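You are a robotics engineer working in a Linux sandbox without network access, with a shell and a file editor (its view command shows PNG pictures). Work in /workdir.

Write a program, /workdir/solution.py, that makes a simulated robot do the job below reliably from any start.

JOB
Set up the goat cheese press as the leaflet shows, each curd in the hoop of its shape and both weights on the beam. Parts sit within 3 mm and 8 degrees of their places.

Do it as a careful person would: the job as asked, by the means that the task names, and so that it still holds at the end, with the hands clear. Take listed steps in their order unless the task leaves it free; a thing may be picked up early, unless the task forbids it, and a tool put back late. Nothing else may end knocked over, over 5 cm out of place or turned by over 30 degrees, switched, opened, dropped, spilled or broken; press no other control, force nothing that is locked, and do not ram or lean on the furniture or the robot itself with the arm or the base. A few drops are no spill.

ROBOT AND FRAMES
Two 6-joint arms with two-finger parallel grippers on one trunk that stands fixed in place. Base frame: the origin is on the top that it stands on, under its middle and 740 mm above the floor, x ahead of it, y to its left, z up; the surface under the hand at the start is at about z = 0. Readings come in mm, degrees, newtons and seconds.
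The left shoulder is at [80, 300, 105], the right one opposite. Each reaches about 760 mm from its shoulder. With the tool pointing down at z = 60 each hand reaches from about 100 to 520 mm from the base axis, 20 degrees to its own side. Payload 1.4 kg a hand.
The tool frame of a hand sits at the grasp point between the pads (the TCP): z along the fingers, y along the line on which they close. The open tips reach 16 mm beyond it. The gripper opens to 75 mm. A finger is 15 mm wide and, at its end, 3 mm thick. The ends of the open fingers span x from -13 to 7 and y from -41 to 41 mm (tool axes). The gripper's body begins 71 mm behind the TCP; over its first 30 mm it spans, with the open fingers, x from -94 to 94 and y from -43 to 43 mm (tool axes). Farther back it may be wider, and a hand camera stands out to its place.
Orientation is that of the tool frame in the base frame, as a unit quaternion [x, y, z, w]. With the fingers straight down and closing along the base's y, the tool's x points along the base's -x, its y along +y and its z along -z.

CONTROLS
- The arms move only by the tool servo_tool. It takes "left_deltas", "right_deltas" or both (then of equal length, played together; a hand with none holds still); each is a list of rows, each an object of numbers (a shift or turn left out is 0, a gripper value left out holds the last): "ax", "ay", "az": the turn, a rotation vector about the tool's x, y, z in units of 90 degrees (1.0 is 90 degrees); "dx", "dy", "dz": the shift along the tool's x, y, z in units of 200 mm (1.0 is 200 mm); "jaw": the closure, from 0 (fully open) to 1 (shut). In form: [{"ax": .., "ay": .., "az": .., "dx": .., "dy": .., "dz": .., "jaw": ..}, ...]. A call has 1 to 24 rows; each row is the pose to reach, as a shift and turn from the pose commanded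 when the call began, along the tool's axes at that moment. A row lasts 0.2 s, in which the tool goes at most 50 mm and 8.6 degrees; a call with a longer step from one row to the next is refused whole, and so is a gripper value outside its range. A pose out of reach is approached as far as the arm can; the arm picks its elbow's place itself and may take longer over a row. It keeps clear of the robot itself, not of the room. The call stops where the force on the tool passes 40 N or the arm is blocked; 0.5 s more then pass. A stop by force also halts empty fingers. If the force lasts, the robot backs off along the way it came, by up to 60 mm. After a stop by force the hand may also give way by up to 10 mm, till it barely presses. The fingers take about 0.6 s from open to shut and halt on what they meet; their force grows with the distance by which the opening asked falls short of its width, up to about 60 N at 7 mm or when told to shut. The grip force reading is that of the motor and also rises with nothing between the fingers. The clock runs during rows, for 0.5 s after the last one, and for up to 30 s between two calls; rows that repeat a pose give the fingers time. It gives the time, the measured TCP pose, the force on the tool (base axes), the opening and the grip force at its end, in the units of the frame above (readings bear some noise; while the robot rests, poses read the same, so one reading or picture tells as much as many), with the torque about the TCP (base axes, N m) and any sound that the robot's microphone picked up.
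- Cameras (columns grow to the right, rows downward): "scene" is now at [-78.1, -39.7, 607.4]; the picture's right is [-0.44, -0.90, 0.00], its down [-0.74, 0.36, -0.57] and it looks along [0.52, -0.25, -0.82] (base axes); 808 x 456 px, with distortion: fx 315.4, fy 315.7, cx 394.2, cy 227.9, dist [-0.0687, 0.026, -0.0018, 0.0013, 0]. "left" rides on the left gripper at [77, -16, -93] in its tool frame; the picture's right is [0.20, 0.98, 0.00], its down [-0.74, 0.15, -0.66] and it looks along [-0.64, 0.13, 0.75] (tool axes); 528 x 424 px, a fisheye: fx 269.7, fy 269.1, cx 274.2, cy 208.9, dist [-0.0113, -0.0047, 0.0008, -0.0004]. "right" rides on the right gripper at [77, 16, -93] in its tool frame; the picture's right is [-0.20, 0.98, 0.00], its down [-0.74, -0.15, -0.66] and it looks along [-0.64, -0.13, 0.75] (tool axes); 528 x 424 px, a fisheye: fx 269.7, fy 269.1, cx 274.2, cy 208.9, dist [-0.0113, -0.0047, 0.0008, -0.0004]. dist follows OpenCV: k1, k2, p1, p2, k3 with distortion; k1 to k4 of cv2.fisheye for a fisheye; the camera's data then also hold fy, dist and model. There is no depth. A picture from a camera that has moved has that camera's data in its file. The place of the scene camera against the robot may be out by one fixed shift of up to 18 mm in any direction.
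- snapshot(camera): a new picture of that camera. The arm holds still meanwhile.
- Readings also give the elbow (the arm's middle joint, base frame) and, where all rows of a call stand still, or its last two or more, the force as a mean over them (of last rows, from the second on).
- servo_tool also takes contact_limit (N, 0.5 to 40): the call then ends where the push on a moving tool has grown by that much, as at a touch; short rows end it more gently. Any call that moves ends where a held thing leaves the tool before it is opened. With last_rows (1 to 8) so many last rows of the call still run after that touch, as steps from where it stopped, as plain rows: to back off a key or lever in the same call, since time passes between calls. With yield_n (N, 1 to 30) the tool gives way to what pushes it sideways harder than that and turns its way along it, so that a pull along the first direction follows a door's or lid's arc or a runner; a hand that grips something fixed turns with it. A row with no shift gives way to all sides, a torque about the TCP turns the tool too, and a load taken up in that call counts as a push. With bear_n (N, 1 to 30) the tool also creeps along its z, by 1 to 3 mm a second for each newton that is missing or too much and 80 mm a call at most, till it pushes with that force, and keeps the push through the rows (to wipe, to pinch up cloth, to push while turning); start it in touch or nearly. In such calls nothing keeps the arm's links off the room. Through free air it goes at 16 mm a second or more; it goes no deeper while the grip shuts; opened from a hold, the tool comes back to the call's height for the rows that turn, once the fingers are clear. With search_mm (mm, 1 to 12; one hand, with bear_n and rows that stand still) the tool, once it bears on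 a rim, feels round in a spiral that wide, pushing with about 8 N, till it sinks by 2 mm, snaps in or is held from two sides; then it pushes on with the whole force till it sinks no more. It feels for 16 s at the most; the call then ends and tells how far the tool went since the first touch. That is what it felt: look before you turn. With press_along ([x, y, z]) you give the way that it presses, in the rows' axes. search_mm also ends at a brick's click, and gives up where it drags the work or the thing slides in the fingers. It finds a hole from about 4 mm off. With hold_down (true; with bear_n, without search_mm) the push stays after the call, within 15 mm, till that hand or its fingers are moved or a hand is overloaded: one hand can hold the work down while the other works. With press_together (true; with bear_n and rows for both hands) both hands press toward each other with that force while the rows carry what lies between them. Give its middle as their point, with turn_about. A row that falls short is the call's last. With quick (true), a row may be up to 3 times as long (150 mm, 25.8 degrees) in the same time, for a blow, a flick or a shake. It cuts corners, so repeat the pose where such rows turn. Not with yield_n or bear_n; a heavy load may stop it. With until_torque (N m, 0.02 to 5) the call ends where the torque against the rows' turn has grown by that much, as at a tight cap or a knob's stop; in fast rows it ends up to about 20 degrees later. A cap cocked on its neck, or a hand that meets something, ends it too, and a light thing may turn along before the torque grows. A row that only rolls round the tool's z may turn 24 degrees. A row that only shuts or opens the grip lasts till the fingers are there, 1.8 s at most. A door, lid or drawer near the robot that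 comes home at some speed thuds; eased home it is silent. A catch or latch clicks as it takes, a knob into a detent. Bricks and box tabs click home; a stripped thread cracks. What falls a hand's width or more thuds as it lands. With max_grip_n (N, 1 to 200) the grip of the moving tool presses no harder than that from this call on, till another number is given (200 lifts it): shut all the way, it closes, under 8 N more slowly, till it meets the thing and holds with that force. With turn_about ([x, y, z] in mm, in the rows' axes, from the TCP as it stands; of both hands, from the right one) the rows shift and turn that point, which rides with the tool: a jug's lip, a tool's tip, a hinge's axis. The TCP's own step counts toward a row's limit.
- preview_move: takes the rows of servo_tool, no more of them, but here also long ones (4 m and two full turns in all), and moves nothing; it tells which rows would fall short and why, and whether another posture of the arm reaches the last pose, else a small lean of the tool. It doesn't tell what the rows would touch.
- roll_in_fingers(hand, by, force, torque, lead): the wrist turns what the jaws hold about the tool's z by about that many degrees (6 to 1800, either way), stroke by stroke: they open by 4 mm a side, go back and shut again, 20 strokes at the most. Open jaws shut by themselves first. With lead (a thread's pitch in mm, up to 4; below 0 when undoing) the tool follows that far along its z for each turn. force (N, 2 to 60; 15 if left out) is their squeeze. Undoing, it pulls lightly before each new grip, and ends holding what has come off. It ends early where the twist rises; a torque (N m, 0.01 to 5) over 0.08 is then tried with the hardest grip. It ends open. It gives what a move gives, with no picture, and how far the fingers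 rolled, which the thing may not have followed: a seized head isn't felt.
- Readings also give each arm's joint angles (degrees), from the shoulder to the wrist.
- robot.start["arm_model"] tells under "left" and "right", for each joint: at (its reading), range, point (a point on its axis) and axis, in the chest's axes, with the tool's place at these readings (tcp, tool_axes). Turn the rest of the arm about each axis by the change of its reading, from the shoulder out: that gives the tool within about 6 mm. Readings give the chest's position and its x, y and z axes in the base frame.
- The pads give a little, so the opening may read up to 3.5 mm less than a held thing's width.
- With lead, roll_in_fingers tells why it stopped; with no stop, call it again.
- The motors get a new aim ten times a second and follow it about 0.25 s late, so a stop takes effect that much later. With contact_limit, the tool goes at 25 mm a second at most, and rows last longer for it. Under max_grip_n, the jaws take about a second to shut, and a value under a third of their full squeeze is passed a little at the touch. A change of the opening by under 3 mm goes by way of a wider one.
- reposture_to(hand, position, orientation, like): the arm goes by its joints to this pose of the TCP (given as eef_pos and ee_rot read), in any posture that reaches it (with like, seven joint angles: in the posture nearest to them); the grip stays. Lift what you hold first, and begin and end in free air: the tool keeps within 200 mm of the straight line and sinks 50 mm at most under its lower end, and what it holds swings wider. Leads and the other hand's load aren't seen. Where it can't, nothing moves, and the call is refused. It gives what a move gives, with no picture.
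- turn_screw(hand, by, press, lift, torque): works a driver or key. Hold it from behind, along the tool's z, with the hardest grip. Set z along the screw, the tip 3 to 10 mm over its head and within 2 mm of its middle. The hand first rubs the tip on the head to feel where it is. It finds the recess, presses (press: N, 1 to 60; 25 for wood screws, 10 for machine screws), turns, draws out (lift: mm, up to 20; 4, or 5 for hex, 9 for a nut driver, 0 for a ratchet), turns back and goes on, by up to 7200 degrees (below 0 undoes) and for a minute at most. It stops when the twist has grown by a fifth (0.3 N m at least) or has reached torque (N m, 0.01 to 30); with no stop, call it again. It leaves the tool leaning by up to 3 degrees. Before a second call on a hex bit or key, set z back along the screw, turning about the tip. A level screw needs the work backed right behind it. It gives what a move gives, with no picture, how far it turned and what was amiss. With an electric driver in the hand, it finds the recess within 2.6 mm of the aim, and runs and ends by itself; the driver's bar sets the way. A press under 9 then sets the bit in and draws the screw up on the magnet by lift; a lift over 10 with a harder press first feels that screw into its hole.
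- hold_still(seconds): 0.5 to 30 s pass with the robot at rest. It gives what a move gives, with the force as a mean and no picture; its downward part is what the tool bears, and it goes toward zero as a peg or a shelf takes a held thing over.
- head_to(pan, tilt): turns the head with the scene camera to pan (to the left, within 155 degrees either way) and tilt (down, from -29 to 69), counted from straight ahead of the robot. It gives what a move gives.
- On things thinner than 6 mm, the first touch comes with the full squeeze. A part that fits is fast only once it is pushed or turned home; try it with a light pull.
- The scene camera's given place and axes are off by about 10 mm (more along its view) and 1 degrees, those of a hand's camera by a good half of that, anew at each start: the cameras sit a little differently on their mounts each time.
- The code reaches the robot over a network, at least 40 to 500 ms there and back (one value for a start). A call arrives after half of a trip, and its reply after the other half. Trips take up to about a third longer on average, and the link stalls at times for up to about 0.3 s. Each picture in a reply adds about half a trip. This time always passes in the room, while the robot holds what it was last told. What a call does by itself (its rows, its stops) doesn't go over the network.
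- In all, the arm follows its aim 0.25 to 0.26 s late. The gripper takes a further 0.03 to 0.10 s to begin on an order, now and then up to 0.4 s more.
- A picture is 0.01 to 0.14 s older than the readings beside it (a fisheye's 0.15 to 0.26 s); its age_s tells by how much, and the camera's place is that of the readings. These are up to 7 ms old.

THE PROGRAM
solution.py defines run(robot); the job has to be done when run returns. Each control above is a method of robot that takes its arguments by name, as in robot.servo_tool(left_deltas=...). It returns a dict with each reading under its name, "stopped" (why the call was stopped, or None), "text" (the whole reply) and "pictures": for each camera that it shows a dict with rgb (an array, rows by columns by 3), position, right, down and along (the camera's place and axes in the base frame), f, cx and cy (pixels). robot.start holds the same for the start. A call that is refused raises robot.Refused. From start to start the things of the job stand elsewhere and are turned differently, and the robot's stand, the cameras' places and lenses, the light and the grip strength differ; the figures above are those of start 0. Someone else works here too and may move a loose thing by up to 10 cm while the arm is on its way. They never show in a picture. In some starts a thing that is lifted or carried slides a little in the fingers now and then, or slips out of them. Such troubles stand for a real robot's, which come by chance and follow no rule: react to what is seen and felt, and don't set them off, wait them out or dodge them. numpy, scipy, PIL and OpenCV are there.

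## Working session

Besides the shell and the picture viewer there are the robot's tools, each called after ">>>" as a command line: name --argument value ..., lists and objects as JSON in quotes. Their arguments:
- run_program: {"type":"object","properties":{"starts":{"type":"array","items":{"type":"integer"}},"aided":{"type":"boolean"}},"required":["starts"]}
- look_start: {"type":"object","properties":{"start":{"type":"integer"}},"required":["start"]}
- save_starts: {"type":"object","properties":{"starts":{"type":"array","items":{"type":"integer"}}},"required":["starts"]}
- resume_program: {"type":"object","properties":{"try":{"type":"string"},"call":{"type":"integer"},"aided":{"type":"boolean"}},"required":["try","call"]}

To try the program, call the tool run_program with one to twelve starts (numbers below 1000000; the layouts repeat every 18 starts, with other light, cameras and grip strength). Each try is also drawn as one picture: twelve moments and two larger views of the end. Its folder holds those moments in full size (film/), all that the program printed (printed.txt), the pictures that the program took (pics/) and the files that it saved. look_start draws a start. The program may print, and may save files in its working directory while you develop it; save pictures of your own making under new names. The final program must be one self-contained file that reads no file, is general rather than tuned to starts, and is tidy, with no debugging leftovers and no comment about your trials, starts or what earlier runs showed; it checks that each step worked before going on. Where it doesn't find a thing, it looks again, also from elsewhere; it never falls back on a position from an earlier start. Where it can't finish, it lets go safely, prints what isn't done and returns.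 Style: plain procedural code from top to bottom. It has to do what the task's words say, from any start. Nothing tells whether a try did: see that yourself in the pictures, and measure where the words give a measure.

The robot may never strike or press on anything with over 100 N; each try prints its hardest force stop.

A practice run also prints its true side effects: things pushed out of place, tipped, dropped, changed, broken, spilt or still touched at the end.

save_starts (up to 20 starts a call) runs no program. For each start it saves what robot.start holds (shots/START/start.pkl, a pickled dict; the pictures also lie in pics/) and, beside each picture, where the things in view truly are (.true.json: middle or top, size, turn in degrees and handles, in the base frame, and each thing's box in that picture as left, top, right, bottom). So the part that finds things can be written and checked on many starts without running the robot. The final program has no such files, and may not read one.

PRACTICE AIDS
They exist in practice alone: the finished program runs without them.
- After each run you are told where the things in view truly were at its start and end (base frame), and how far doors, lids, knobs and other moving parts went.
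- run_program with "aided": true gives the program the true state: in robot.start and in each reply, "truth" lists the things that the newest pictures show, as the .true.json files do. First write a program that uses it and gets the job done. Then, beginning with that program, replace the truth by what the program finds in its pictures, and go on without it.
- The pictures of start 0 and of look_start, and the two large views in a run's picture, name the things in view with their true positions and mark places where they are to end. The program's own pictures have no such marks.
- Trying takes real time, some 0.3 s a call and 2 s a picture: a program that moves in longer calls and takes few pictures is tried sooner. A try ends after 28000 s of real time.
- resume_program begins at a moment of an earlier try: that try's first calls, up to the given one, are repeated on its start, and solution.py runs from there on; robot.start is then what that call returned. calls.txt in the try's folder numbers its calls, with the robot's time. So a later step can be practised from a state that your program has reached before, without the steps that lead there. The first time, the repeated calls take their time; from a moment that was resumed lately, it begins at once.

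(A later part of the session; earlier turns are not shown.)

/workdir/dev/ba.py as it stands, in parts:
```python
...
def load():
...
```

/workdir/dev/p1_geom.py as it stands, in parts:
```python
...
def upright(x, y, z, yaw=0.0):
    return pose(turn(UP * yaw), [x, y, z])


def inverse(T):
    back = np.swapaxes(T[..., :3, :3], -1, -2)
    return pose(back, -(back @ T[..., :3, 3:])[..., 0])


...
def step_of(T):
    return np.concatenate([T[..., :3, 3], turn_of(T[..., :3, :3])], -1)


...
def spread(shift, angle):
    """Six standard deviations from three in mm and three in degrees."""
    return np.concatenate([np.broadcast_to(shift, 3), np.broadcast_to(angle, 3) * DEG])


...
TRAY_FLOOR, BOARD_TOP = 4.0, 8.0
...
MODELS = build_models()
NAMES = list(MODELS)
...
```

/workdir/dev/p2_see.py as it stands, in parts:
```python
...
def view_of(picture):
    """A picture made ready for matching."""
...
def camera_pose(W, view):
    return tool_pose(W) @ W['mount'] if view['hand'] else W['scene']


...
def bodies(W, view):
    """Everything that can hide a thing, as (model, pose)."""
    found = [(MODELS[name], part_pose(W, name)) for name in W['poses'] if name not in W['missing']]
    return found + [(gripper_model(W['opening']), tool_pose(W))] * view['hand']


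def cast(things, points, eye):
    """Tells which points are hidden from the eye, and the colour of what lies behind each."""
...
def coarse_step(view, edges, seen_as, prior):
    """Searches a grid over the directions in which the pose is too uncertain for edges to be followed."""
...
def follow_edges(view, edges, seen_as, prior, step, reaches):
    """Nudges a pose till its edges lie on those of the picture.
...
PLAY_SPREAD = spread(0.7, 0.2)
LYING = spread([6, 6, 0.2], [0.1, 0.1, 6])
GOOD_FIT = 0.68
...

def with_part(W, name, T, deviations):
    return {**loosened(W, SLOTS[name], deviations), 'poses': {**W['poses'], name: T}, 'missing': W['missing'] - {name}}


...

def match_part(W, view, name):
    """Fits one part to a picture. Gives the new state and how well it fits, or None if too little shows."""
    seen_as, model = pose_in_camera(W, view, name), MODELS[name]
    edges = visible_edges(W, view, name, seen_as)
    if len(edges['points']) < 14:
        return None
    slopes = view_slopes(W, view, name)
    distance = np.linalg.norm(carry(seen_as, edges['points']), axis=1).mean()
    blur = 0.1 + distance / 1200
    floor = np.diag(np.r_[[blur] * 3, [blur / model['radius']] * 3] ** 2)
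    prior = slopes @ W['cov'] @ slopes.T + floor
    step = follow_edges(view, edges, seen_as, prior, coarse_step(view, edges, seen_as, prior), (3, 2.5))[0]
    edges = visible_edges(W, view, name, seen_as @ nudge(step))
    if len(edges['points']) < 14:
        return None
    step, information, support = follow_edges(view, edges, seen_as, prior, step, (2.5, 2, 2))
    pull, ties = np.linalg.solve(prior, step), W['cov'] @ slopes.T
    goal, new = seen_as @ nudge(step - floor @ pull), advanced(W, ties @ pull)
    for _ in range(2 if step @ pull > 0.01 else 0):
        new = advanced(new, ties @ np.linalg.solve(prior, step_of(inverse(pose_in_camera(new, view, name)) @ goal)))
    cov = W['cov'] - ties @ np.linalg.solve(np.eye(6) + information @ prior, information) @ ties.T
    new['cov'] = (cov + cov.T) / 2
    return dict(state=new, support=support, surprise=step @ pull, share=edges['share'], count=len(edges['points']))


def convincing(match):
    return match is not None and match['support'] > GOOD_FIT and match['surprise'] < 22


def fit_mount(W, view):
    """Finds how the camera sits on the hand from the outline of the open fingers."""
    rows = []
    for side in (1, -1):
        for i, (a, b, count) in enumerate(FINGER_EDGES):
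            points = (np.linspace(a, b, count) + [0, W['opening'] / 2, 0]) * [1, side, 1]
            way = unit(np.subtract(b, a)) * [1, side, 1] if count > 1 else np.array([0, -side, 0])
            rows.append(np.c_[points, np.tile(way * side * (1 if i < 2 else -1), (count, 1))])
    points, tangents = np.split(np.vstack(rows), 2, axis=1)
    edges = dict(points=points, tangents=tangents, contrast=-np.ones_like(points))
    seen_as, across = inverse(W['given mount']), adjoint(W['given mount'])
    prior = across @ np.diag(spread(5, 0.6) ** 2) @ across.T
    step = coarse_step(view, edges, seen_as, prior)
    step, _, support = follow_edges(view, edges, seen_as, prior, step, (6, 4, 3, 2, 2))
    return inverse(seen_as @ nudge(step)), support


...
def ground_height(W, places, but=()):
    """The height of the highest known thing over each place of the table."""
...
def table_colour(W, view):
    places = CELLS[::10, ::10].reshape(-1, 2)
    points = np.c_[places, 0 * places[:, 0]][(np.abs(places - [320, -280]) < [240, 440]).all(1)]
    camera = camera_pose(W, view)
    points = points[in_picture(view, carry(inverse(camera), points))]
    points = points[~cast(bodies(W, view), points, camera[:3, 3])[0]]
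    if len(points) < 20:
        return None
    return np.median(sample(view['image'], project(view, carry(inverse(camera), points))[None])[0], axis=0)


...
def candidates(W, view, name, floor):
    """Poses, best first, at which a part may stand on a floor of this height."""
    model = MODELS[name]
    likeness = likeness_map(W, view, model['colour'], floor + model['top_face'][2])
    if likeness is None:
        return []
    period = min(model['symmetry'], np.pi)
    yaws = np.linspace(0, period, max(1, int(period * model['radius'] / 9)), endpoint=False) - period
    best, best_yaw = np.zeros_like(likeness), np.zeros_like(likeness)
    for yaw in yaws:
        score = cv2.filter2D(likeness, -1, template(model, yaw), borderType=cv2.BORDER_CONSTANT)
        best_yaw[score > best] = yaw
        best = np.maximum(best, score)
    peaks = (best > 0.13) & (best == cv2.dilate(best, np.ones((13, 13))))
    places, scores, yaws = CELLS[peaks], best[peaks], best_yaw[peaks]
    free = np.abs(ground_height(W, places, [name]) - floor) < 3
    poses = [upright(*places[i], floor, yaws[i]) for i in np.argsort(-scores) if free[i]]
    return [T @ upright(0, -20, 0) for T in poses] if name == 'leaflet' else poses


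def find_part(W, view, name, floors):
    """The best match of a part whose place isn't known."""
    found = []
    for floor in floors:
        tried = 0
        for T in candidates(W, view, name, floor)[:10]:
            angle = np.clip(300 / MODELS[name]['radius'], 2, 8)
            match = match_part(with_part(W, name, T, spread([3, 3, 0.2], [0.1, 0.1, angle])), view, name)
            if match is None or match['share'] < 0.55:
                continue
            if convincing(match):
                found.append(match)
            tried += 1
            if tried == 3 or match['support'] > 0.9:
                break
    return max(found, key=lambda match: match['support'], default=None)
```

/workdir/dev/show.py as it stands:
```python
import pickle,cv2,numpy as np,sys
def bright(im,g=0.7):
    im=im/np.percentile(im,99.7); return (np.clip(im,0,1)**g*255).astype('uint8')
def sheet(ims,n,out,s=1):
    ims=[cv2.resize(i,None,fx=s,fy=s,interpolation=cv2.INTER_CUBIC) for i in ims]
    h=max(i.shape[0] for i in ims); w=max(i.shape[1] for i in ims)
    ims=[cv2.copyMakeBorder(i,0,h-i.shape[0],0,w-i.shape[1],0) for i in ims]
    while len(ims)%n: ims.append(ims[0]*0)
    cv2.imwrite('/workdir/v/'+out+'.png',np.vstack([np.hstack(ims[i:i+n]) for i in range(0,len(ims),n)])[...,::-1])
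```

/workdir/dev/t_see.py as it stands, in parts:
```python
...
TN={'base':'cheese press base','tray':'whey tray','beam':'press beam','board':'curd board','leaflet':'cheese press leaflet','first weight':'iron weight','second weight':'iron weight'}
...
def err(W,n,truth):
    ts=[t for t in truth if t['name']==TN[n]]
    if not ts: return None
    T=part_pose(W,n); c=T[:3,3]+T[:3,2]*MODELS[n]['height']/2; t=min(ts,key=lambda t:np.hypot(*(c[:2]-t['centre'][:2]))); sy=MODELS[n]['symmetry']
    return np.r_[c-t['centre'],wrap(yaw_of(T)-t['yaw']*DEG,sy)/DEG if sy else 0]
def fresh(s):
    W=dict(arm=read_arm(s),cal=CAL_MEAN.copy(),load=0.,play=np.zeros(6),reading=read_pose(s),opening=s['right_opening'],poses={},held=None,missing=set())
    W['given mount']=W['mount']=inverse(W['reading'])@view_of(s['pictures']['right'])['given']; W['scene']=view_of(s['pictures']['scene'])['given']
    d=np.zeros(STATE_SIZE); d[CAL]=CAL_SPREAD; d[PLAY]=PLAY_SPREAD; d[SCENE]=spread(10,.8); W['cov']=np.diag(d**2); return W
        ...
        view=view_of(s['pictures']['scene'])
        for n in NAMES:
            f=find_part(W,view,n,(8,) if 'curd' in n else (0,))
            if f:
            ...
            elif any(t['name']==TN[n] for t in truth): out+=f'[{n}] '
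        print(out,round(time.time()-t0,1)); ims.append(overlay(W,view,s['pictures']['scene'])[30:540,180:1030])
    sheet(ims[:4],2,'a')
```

View /workdir/v/a.png

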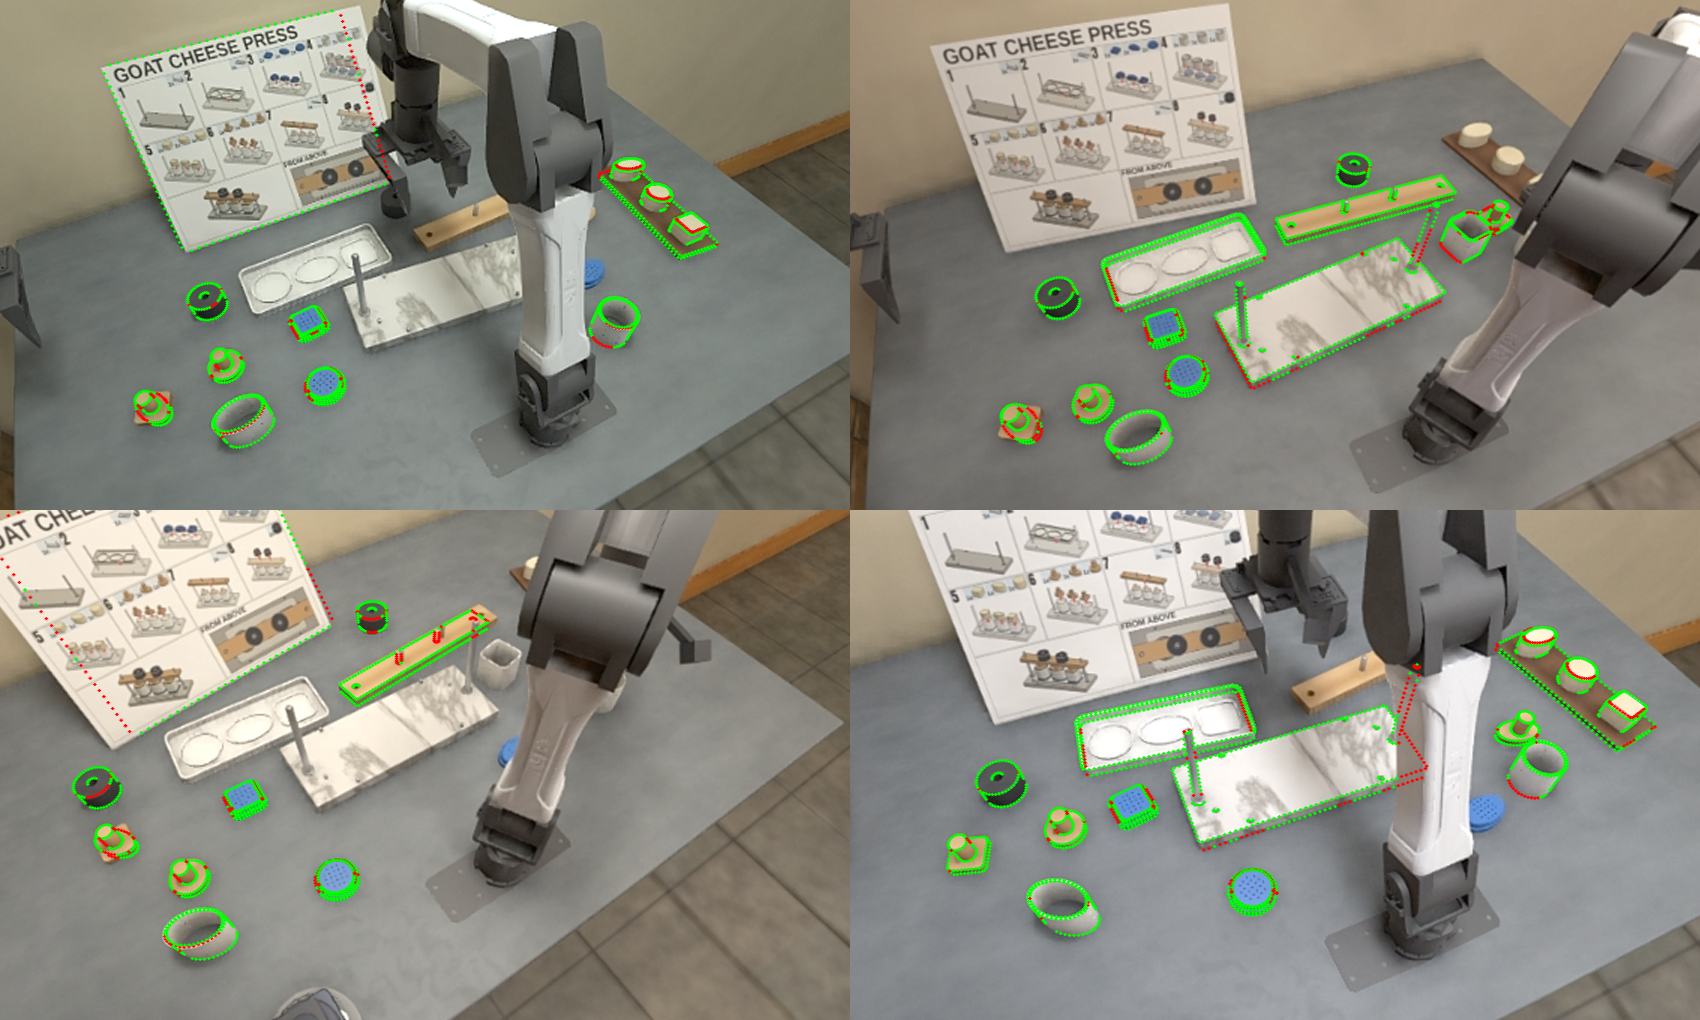

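```bash
cd /workdir/dev; python3 - <<'E'
s=open('p2_see.py').read()
s=s.replace("contrast=-np.ones_like(points))","contrast=np.ones_like(points))")
s=s.replace('''def match_part(W, view, name):
    """Fits one part to a picture. Gives the new state and how well it fits, or None if too little shows."""''','''def match_part(W, view, name, search=True):
    """Fits one part to a picture. Gives the new state and how well it fits, or None if too little shows."""''')
s=s.replace('''    step = follow_edges(view, edges, seen_as, prior, coarse_step(view, edges, seen_as, prior), (3, 2.5))[0]
''','''    step = coarse_step(view, edges, seen_as, prior) if search else np.zeros(6)
    step = follow_edges(view, edges, seen_as, prior, step, (3, 2.5))[0]
''')
i=s.index('def find_part(')
s=s[:i]+'''def match_anew(W, view, name, T, window, loose=FREE):
    """Matches a part of which it is only known that it lies within a window round the pose T."""
    alone = with_part({**W, 'cov': 0 * W['cov']}, name, T, window)
    match = match_part(alone, view, name)
    if match is None or match['support'] < GOOD_FIT - 0.25:
        return match
    return match_part(with_part(W, name, match['state']['poses'][name], loose), view, name, search=False)


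def find_parts(W, view, names, floors=None):
    """Looks all over the picture for parts whose places aren't known. The best matches are taken first."""
    for group in (['leaflet'], LARGE_PARTS, set(NAMES) - {'leaflet', *LARGE_PARTS}):
        found = []
        for name in [name for name in names if name in group]:
            radius = MODELS[name]['radius']
            window = spread([max(3, radius / 12), 3, 0.2], [0.1, 0.1, np.clip(300 / radius, 1.5, 8)])
            for floor in floors or ((BOARD_TOP, 0) if name.endswith('curd') else (0,)):
                for T in candidates(W, view, name, floor)[:4]:
                    match = match_anew(W, view, name, T, window)
                    if convincing(match) and match['share'] > 0.55:
                        found.append((match['support'], name, match['state']['poses'][name]))
        for _, name, T in sorted(found, key=lambda entry: -entry[0]):
            if not is_known(W, name) and ground_height(W, T[None, :2, 3])[0] < T[2, 3] + 3:
                match = match_part(with_part(W, name, T, FREE), view, name, search=False)
                W = match['state'] if convincing(match) else W
    return W
'''
s=s.replace("LYING = spread([6, 6, 0.2], [0.1, 0.1, 6])","FREE = spread([60, 60, 0.2], [0.1, 0.1, 30])\nLARGE_PARTS = ['base', 'tray', 'beam', 'board']")
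s=s.replace('''def with_part(''','''def is_known(W, name):
    return name in W['poses'] and name not in W['missing']


def with_part(''')
s=s.replace('''    poses = [upright(*places[i], floor, yaws[i]) for i in np.argsort(-scores) if free[i]]
''','''    camera = camera_pose(W, view)
    tops = np.c_[places, np.full(len(places), floor + model['top_face'][2])]
    free &= ~cast(bodies(W, view), tops, camera[:3, 3])[0] | (model['radius'] > 100)
    poses = [upright(*places[i], floor, yaws[i]) for i in np.argsort(-scores) if free[i]]
''')
open('p2_see.py','w').write(s)
s=open('t_see.py').read()
a=s.index("        for n in NAMES:\n            f=find_part"); b=s.index("        print(out")
s=s[:a]+'''        W=find_parts(W,view,NAMES); es={n:err(W,n,truth) for n in W['poses'] if n not in('leaflet','board')}; med=np.median([e for e in es.values() if e is not None],0); out+=str(med.round(1))+' '
        for n in NAMES:
            if n in W['poses']:
                e=es.get(n,med); f=match_part(W,view,n)
                out+=f"{f['support']:.2f} " if e is not None and np.abs(e-med).max()<9 else f"{n}:{f['support']:.2f}!!{e if e is None else e.round()} "
            elif any(t['name']==TN[n] for t in truth) or n=='leaflet': out+=f'[{n}] '
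'''+s[b:]
open('t_see.py','w').write(s)
E
export OMP_NUM_THREADS=1; python3 t_see.py 'range(9,18)' > /tmp/o2 & python3 t_see.py 'range(9)'; wait; cat /tmp/o2
```

```text
0 mount [-5.  -2.  -2.8] 1.00 [ 2.   3.7 -0.8  0. ] [leaflet] 0.74 0.92 [beam] 0.95 [second weight] 0.81 0.94 round curd:0.91!![ 12. -10.  -8.   0.] 0.91 [oval plate] 0.99 oval curd:0.89!![13. -8. -8.  0.] [oval follower] 0.71 [square hoop] square curd:0.88!![ 10. -10.  -8.  -0.] 0.93  8.1
1 mount [-5.4 -1.6  1.4] 0.99 [-10.6  93.8   0.    0. ] [leaflet] [base] [tray] [beam] [first weight] [second weight] [round plate] [round hoop] [round curd] 0.74 [oval plate] [oval hoop] [oval curd] [oval follower] [square plate] [square hoop] [square curd] [square follower]  6.1
2 mount [3.9 2.9 5.7] 0.93 [35.8  5.6 -1.   0. ] 0.77 [base] [tray] [beam] [board] first weight:0.95!![45. 14. -1.  0.] second weight:0.94!![ 55. -12.  -1.   0.] 0.78 [round hoop] 0.90 [oval plate] 0.99 [oval curd] [oval follower] 0.82 [square hoop] 0.95  7.3
3 mount [0.  0.3 1.4] 0.88 [-23.2  15.2  -0.6   0. ] 0.75 [base] [tray] [beam] [first weight] [second weight] 0.80 0.89 0.89 0.92 [oval plate] 0.96 0.90 0.96 0.74 [square hoop] 0.88 0.96  6.9
4 mount [3.9 4.2 1.3] 0.98 [18.2  4.9 -1.1  0. ] 0.77 [base] 0.81 beam:0.74!![24. -6.  0.  2.] first weight:0.94!![ 112. -538.   -1.    0.] 0.94 round plate:0.77!![ 9.  3. -1.  0.] [round hoop] [round curd] 0.90 [oval plate] [oval hoop] oval curd:0.91!![ 41. -39.  -8.  -7.] [oval follower] 0.74 [square hoop] [square curd] 0.89  8.4
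5 mount [ 2.2  6.9 -2.5] 0.90 [ -0.9 -11.7  -1.2   0. ] 0.69 [base] [tray] [beam] first weight:0.92!![  85. -569.   -1.    0.] [second weight] 0.81 [round hoop] round curd:0.87!![ -2. -21.  -8.   0.] round follower:0.91!![ 0. -1.  0.  0.] 0.76 [oval hoop] oval curd:0.90!![  2. -25.  -8.  -4.] [oval follower] 0.78 [square hoop] 0.88 [square follower]  6.5
6 mount [ 0.9 -8.   5.6] 0.96 [35.7 10.7 -1.1  0. ] 0.73 [base] [tray] [beam] 0.91 [second weight] 0.81 [round hoop] round curd:0.89!![ 47. -12.  -8.   0.] 0.90 [oval plate] 0.91 [oval curd] [oval follower] 0.69 [square hoop] square curd:0.88!![42. -7. -8. -1.] 0.90  6.1
7 mount [ 1.9  4.9 -9. ] 0.99 [19.5  7.2 -1.   0. ] 0.69 [base] [tray] [beam] first weight:0.96!![34.  9. -1.  0.] [second weight] 0.87 [round hoop] [round curd] 0.96 [oval plate] [oval hoop] oval curd:0.72!![-31. -49.  -8.  34.] oval follower:0.93!![32. -9.  0. -2.] 0.82 [square hoop] 0.92  7.1
8 mount [  3.7  -3.8 -12.3] 1.00 [ 8.1 -3.6 -1.2  0. ] [leaflet] [base] [tray] [beam] first weight:0.88!![  10. -423.   -1.    0.] [second weight] 0.91 [round hoop] 0.88 [round follower] [oval plate] [oval hoop] 0.88 [oval follower] 0.76 [square hoop] 0.88 square follower:0.72!![  70. -130.    0.   44.]  8.8
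9 mount [-9.5  0.7 -1.6] 0.89 [ 6.5 14.2 -1.2  0. ] [leaflet] [base] [tray] [beam] 0.90 [second weight] 0.79 0.81 0.88 0.94 0.76 [oval hoop] 0.89 [oval follower] 0.75 [square hoop] 0.87 [square follower]  7.9
10 mount [ 0.8 -1.1  1.3] 0.99 [ 5.5  6.4 -4.   0. ] [leaflet] [base] [tray] [beam] [first weight] [second weight] [round plate] [round hoop] 0.91 0.95 [oval plate] 0.97 0.90 [oval follower] [square plate] [square hoop] 0.89 0.95  7.1
11 mount [ 6.7 -1.8 -7.5] 0.93 [15.8 15.4 -0.8  0. ] [leaflet] 0.71 [tray] [beam] 0.94 [second weight] 0.86 [round hoop] round curd:0.92!![27.  4. -8.  0.] 0.94 [oval plate] 0.99 [oval curd] [oval follower] 0.75 0.74 square curd:0.89!![27.  2. -8.  1.] 0.94  7.1
12 mount [-2.5 -0.9  5.1] 0.93 [25.6 -0.1 -1.1  0. ] 0.76 [base] tray:0.84!![37.  5. -0. -0.] [beam] 0.96 [second weight] 0.83 round hoop:0.91!![ 24. -11.   0.   0.] round curd:0.94!![ 35. -26.  -8.   0.] 0.97 oval plate:0.75!![ 24. -10.  -1.   4.] 0.94 oval curd:0.89!![ 37. -28.  -8.  -3.] [oval follower] 0.77 [square hoop] square curd:0.88!![ 28. -24.  -8.  -1.] 0.95  9.1
13 mount [ 7.5  7.4 -3.6] 0.92 [ 0.5 -4.1  0.   0. ] [leaflet] [base] 0.93 [beam] 0.95 0.94 second weight:0.78!![  87. -463.   -1.    0.] 0.85 0.88 0.90 0.94 [oval plate] 0.99 0.90 0.94 0.83 [square hoop] 0.90 0.96  9.5
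14 mount [-11.5  -4.7   7.8] 0.96 [ 5.4 -3.  -1.2  0. ] [leaflet] [base] [tray] [beam] [first weight] [second weight] 0.80 [round hoop] [round curd] round follower:0.78!![103.  31.   0.   0.] [oval plate] [oval hoop] [oval curd] [oval follower] 0.75 [square hoop] [square curd] [square follower]  9.0
15 mount [ 1.7 -2.4 -3.3] 0.95 [ 3.2 14.5 -1.2  0. ] [leaflet] [base] [tray] [beam] 0.95 [second weight] 0.88 0.93 0.89 0.95 [oval plate] [oval hoop] oval curd:0.89!![13.  7. -8. -1.] [oval follower] 0.77 [square hoop] 0.89 0.92  9.4
16 mount [ 6.6  1.6 -4. ] 0.87 [-16.4   7.1  -0.5   0. ] [leaflet] 0.86 0.87 [beam] 0.94 second weight:0.86!![  79. -490.   -1.    0.] 0.78 0.88 round curd:0.89!![-18.  -3.  -8.   0.] 0.96 [oval plate] 0.95 [oval curd] [oval follower] [square plate] [square hoop] square curd:0.89!![-19.  -3.  -8.  -2.] 0.93  8.2
17 mount [ 3.3 -0.2 -9.4] 0.87 nan [leaflet] [base] [tray] [beam] [first weight] [second weight] [round plate] [round hoop] [round curd] [round follower] [oval plate] [oval hoop] [oval curd] [oval follower] [square plate] [square hoop] [square curd] [square follower]  5.4
numpy/_core/fromnumeric.py:3860: RuntimeWarning: Mean of empty slice.
  return _methods._mean(a, axis=axis, dtype=dtype,
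numpy/_core/_methods.py:144: RuntimeWarning: invalid value encountered in scalar divide
  ret = ret.dtype.type(ret / rcount)
```

```bash
cd /workdir/dev; cat > d1.py <<'E'
from t_see import *
for i in (1,17,8):
    s=pickle.load(open(f'../shots/{i}/start.pkl','rb')); truth=json.load(open(f'../shots/{i}/pics/000_scene.true.json'))['things']
    W=fresh(s); view=view_of(s['pictures']['scene'])
    for name in ('leaflet','base','tray','beam','round plate'):
        radius=MODELS[name]['radius']; window = spread([max(3, radius / 12), 3, 0.2], [0.1, 0.1, np.clip(300 / radius, 1.5, 8)])
        for T in candidates(W,view,name,0)[:3]:
            m=match_part(with_part({**W,'cov':0*W['cov']},name,T,window),view,name)
            if m is None: print(i,name,T[:2,3],None); continue
            m2=match_anew(W,view,name,T,window)
            print(i,name,T[:2,3].round(),m['state']['poses'][name][:2,3].round(),round(m['support'],2),round(m['surprise']),'|',round(m2['support'],2),round(m2['surprise']),round(m2['share'],2),step_of(inverse(W['scene'])@m2['state']['scene']).round(3))
E
python3 d1.py
```

```text
1 leaflet [ 678. -105.] [682. -96.] 0.39 13 | 0.39 13 0.93 [0. 0. 0. 0. 0. 0.]
1 leaflet [ 678. -135.] [682. -96.] 0.38 15 | 0.38 15 0.93 [0. 0. 0. 0. 0. 0.]
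1 leaflet [678. -17.] [687. -15.] 0.38 16 | 0.38 16 0.99 [0. 0. 0. 0. 0. 0.]
1 base [ 272. -278.] [ 274. -279.] 0.47 5 | 0.84 5 1.0 [ 1.3700e-01  8.8950e+00  1.4195e+01 -1.5000e-02 -8.0000e-03  5.0000e-03]
1 base [ 270. -245.] [ 274. -279.] 0.49 10 | 0.84 5 1.0 [ 1.3000e-01  9.1730e+00  1.4587e+01 -1.5000e-02 -8.0000e-03  5.0000e-03]
1 base [ 265. -200.] [ 264. -204.] 0.27 7 | 0.27 7 1.0 [0. 0. 0. 0. 0. 0.]
1 tray [ 438. -100.] [447. -99.] 0.81 35 | 0.82 6 1.0 [-0.278 -4.745 -6.224 -0.022  0.013 -0.009]
1 tray [668.  62.] [669.  61.] 0.35 1 | 0.35 1 1.0 [0. 0. 0. 0. 0. 0.]
1 tray [ 285. -238.] [ 286. -240.] 0.34 1 | 0.34 1 1.0 [0. 0. 0. 0. 0. 0.]
1 beam [ 442. -432.] [ 443. -432.] 0.78 4 | 0.99 5 1.0 [ 1.4900e-01  8.4180e+00  1.3948e+01 -1.6000e-02 -7.0000e-03  5.0000e-03]
1 beam [ 442. -452.] [ 443. -432.] 0.78 6 | 0.99 5 1.0 [ 1.5700e-01  8.4430e+00  1.3986e+01 -1.6000e-02 -7.0000e-03  5.0000e-03]
1 beam [ 608. -100.] [619. -93.] 0.34 21 | 0.34 21 1.0 [0. 0. 0. 0. 0. 0.]
1 round plate [248. -48.] [246. -48.] 0.81 2 | 0.79 2 1.0 [-8.1000e-02  7.0820e+00  1.0909e+01 -7.0000e-03  1.0000e-03 -0.0000e+00]
1 round plate [340. -40.] [335. -40.] 0.56 4 | 0.56 1 1.0 [-7.600e-02  1.922e+00  3.173e+00 -5.000e-03  2.000e-03 -1.000e-03]
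17 leaflet [678. -37.] [675. -36.] 0.24 1 | 0.24 1 0.7 [0. 0. 0. 0. 0. 0.]
17 leaflet [ 256. -561.] [ 292. -591.] 0.4 9 | 0.4 9 0.9 [0. 0. 0. 0. 0. 0.]
17 leaflet [565. -69.] [563. -72.] 0.73 11 | 0.79 3 0.84 [ 2.420e-01 -6.399e+00 -8.811e+00 -1.600e-02 -8.000e-03  6.000e-03]
17 base [ 275. -298.] [ 273. -299.] 0.48 9 | 0.72 5 1.0 [ 4.300e-02  4.973e+00  8.342e+00 -2.700e-02 -5.000e-03  3.000e-03]
17 base [ 270. -268.] [ 273. -299.] 0.48 12 | 0.72 5 1.0 [ 5.000e-02  5.290e+00  8.765e+00 -2.700e-02 -5.000e-03  4.000e-03]
17 base [ 265. -230.] [ 263. -230.] 0.29 2 | 0.29 2 1.0 [0. 0. 0. 0. 0. 0.]
17 tray [ 445. -118.] [ 454. -118.] 0.8 45 | 0.85 4 1.0 [-0.188 -2.009 -1.994 -0.023  0.005 -0.003]
17 tray [668.  42.] [667.  27.] 0.26 3 | 0.26 3 1.0 [0. 0. 0. 0. 0. 0.]
17 tray [ 260. -265.] [ 260. -265.] 0.34 0 | 0.34 0 1.0 [0. 0. 0. 0. 0. 0.]
17 beam [ 485. -358.] [ 484. -365.] 0.47 1 | 0.49 3 1.0 [ 1.1000e-02  6.8960e+00  1.1361e+01 -1.4000e-02 -1.0000e-03  1.0000e-03]
17 beam [ 470. -488.] [ 470. -487.] 0.5 2 | 0.59 5 1.0 [ 1.2000e-01  9.3100e+00  1.5177e+01 -1.7000e-02 -8.0000e-03  5.0000e-03]
17 beam [ 478. -422.] [ 479. -403.] 0.49 4 | 0.49 4 1.0 [-0.294  1.894  3.591 -0.012  0.018 -0.013]
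17 round plate [ 138. -105.] [ 137. -106.] 0.78 1 | 0.91 6 1.0 [-1.0000e-03  1.2265e+01  1.7952e+01 -1.0000e-03 -2.0000e-03  1.0000e-03]
17 round plate [350. -52.] [345. -52.] 0.51 4 | 0.5 1 1.0 [-2.400e-02 -2.469e+00 -3.584e+00 -1.000e-03  2.000e-03 -1.000e-03]
17 round plate [ 178. -578.] [ 178. -572.] 0.43 4 | 0.43 4 1.0 [0. 0. 0. 0. 0. 0.]
8 leaflet [ 296. -559.] [ 330. -584.] 0.46 5 | 0.47 1 0.78 [ 0.105  0.48   0.125 -0.001 -0.008  0.006]
8 leaflet [610. -36.] [608. -38.] 0.72 1 | 0.74 5 0.67 [ 2.650e-01 -6.414e+00 -9.639e+00 -2.100e-02 -1.100e-02  8.000e-03]
8 leaflet [610. -66.] [607. -38.] 0.72 2 | 0.74 5 0.67 [ 2.610e-01 -6.388e+00 -9.596e+00 -2.100e-02 -1.100e-02  8.000e-03]
8 base [ 285. -288.] [ 285. -288.] 0.67 13 | 0.69 6 1.0 [-9.700e-02 -5.245e+00 -7.490e+00 -2.800e-02  5.000e-03 -4.000e-03]
8 base [ 290. -252.] [ 284. -288.] 0.68 18 | 0.68 6 1.0 [-1.050e-01 -5.336e+00 -7.630e+00 -2.800e-02  6.000e-03 -4.000e-03]
8 base [ 298. -212.] [ 296. -225.] 0.43 11 | 0.43 3 1.0 [-0.132 -1.78  -2.072 -0.02   0.01  -0.006]
8 tray [ 472. -130.] [ 482. -132.] 0.82 27 | 0.81 5 1.0 [-6.000e-03 -6.293e+00 -9.400e+00 -2.200e-02  1.000e-03 -0.000e+00]
8 tray [668.  60.] [661.  61.] 0.22 7 | 0.22 7 1.0 [0. 0. 0. 0. 0. 0.]
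8 tray [ 285. -250.] [ 283. -250.] 0.38 2 | 0.38 2 1.0 [0. 0. 0. 0. 0. 0.]
8 beam [ 475. -342.] [ 473. -349.] 0.47 1 | 0.45 1 1.0 [-0.178  1.244  2.565 -0.008  0.01  -0.006]
8 beam [ 460. -470.] [ 460. -471.] 0.57 3 | 0.61 2 1.0 [ 6.100e-02  4.523e+00  8.398e+00 -1.200e-02 -1.000e-03  0.000e+00]
8 beam [ 465. -428.] [ 460. -471.] 0.57 14 | 0.61 2 1.0 [ 0.045  4.55   8.423 -0.012  0.    -0.   ]
8 round plate [188. -48.] [188. -47.] 0.88 1 | 0.9 3 1.0 [-8.4000e-02  6.8120e+00  1.1011e+01  2.0000e-03  1.0000e-03 -1.0000e-03]
8 round plate [365. -42.] [363. -43.] 0.48 2 | 0.52 1 1.0 [ 3.000e-02 -3.897e+00 -6.453e+00  1.000e-03  1.000e-03 -1.000e-03]
8 round plate [ 222. -530.] [ 222. -528.] 0.41 3 | 0.41 3 1.0 [0. 0. 0. 0. 0. 0.]
```

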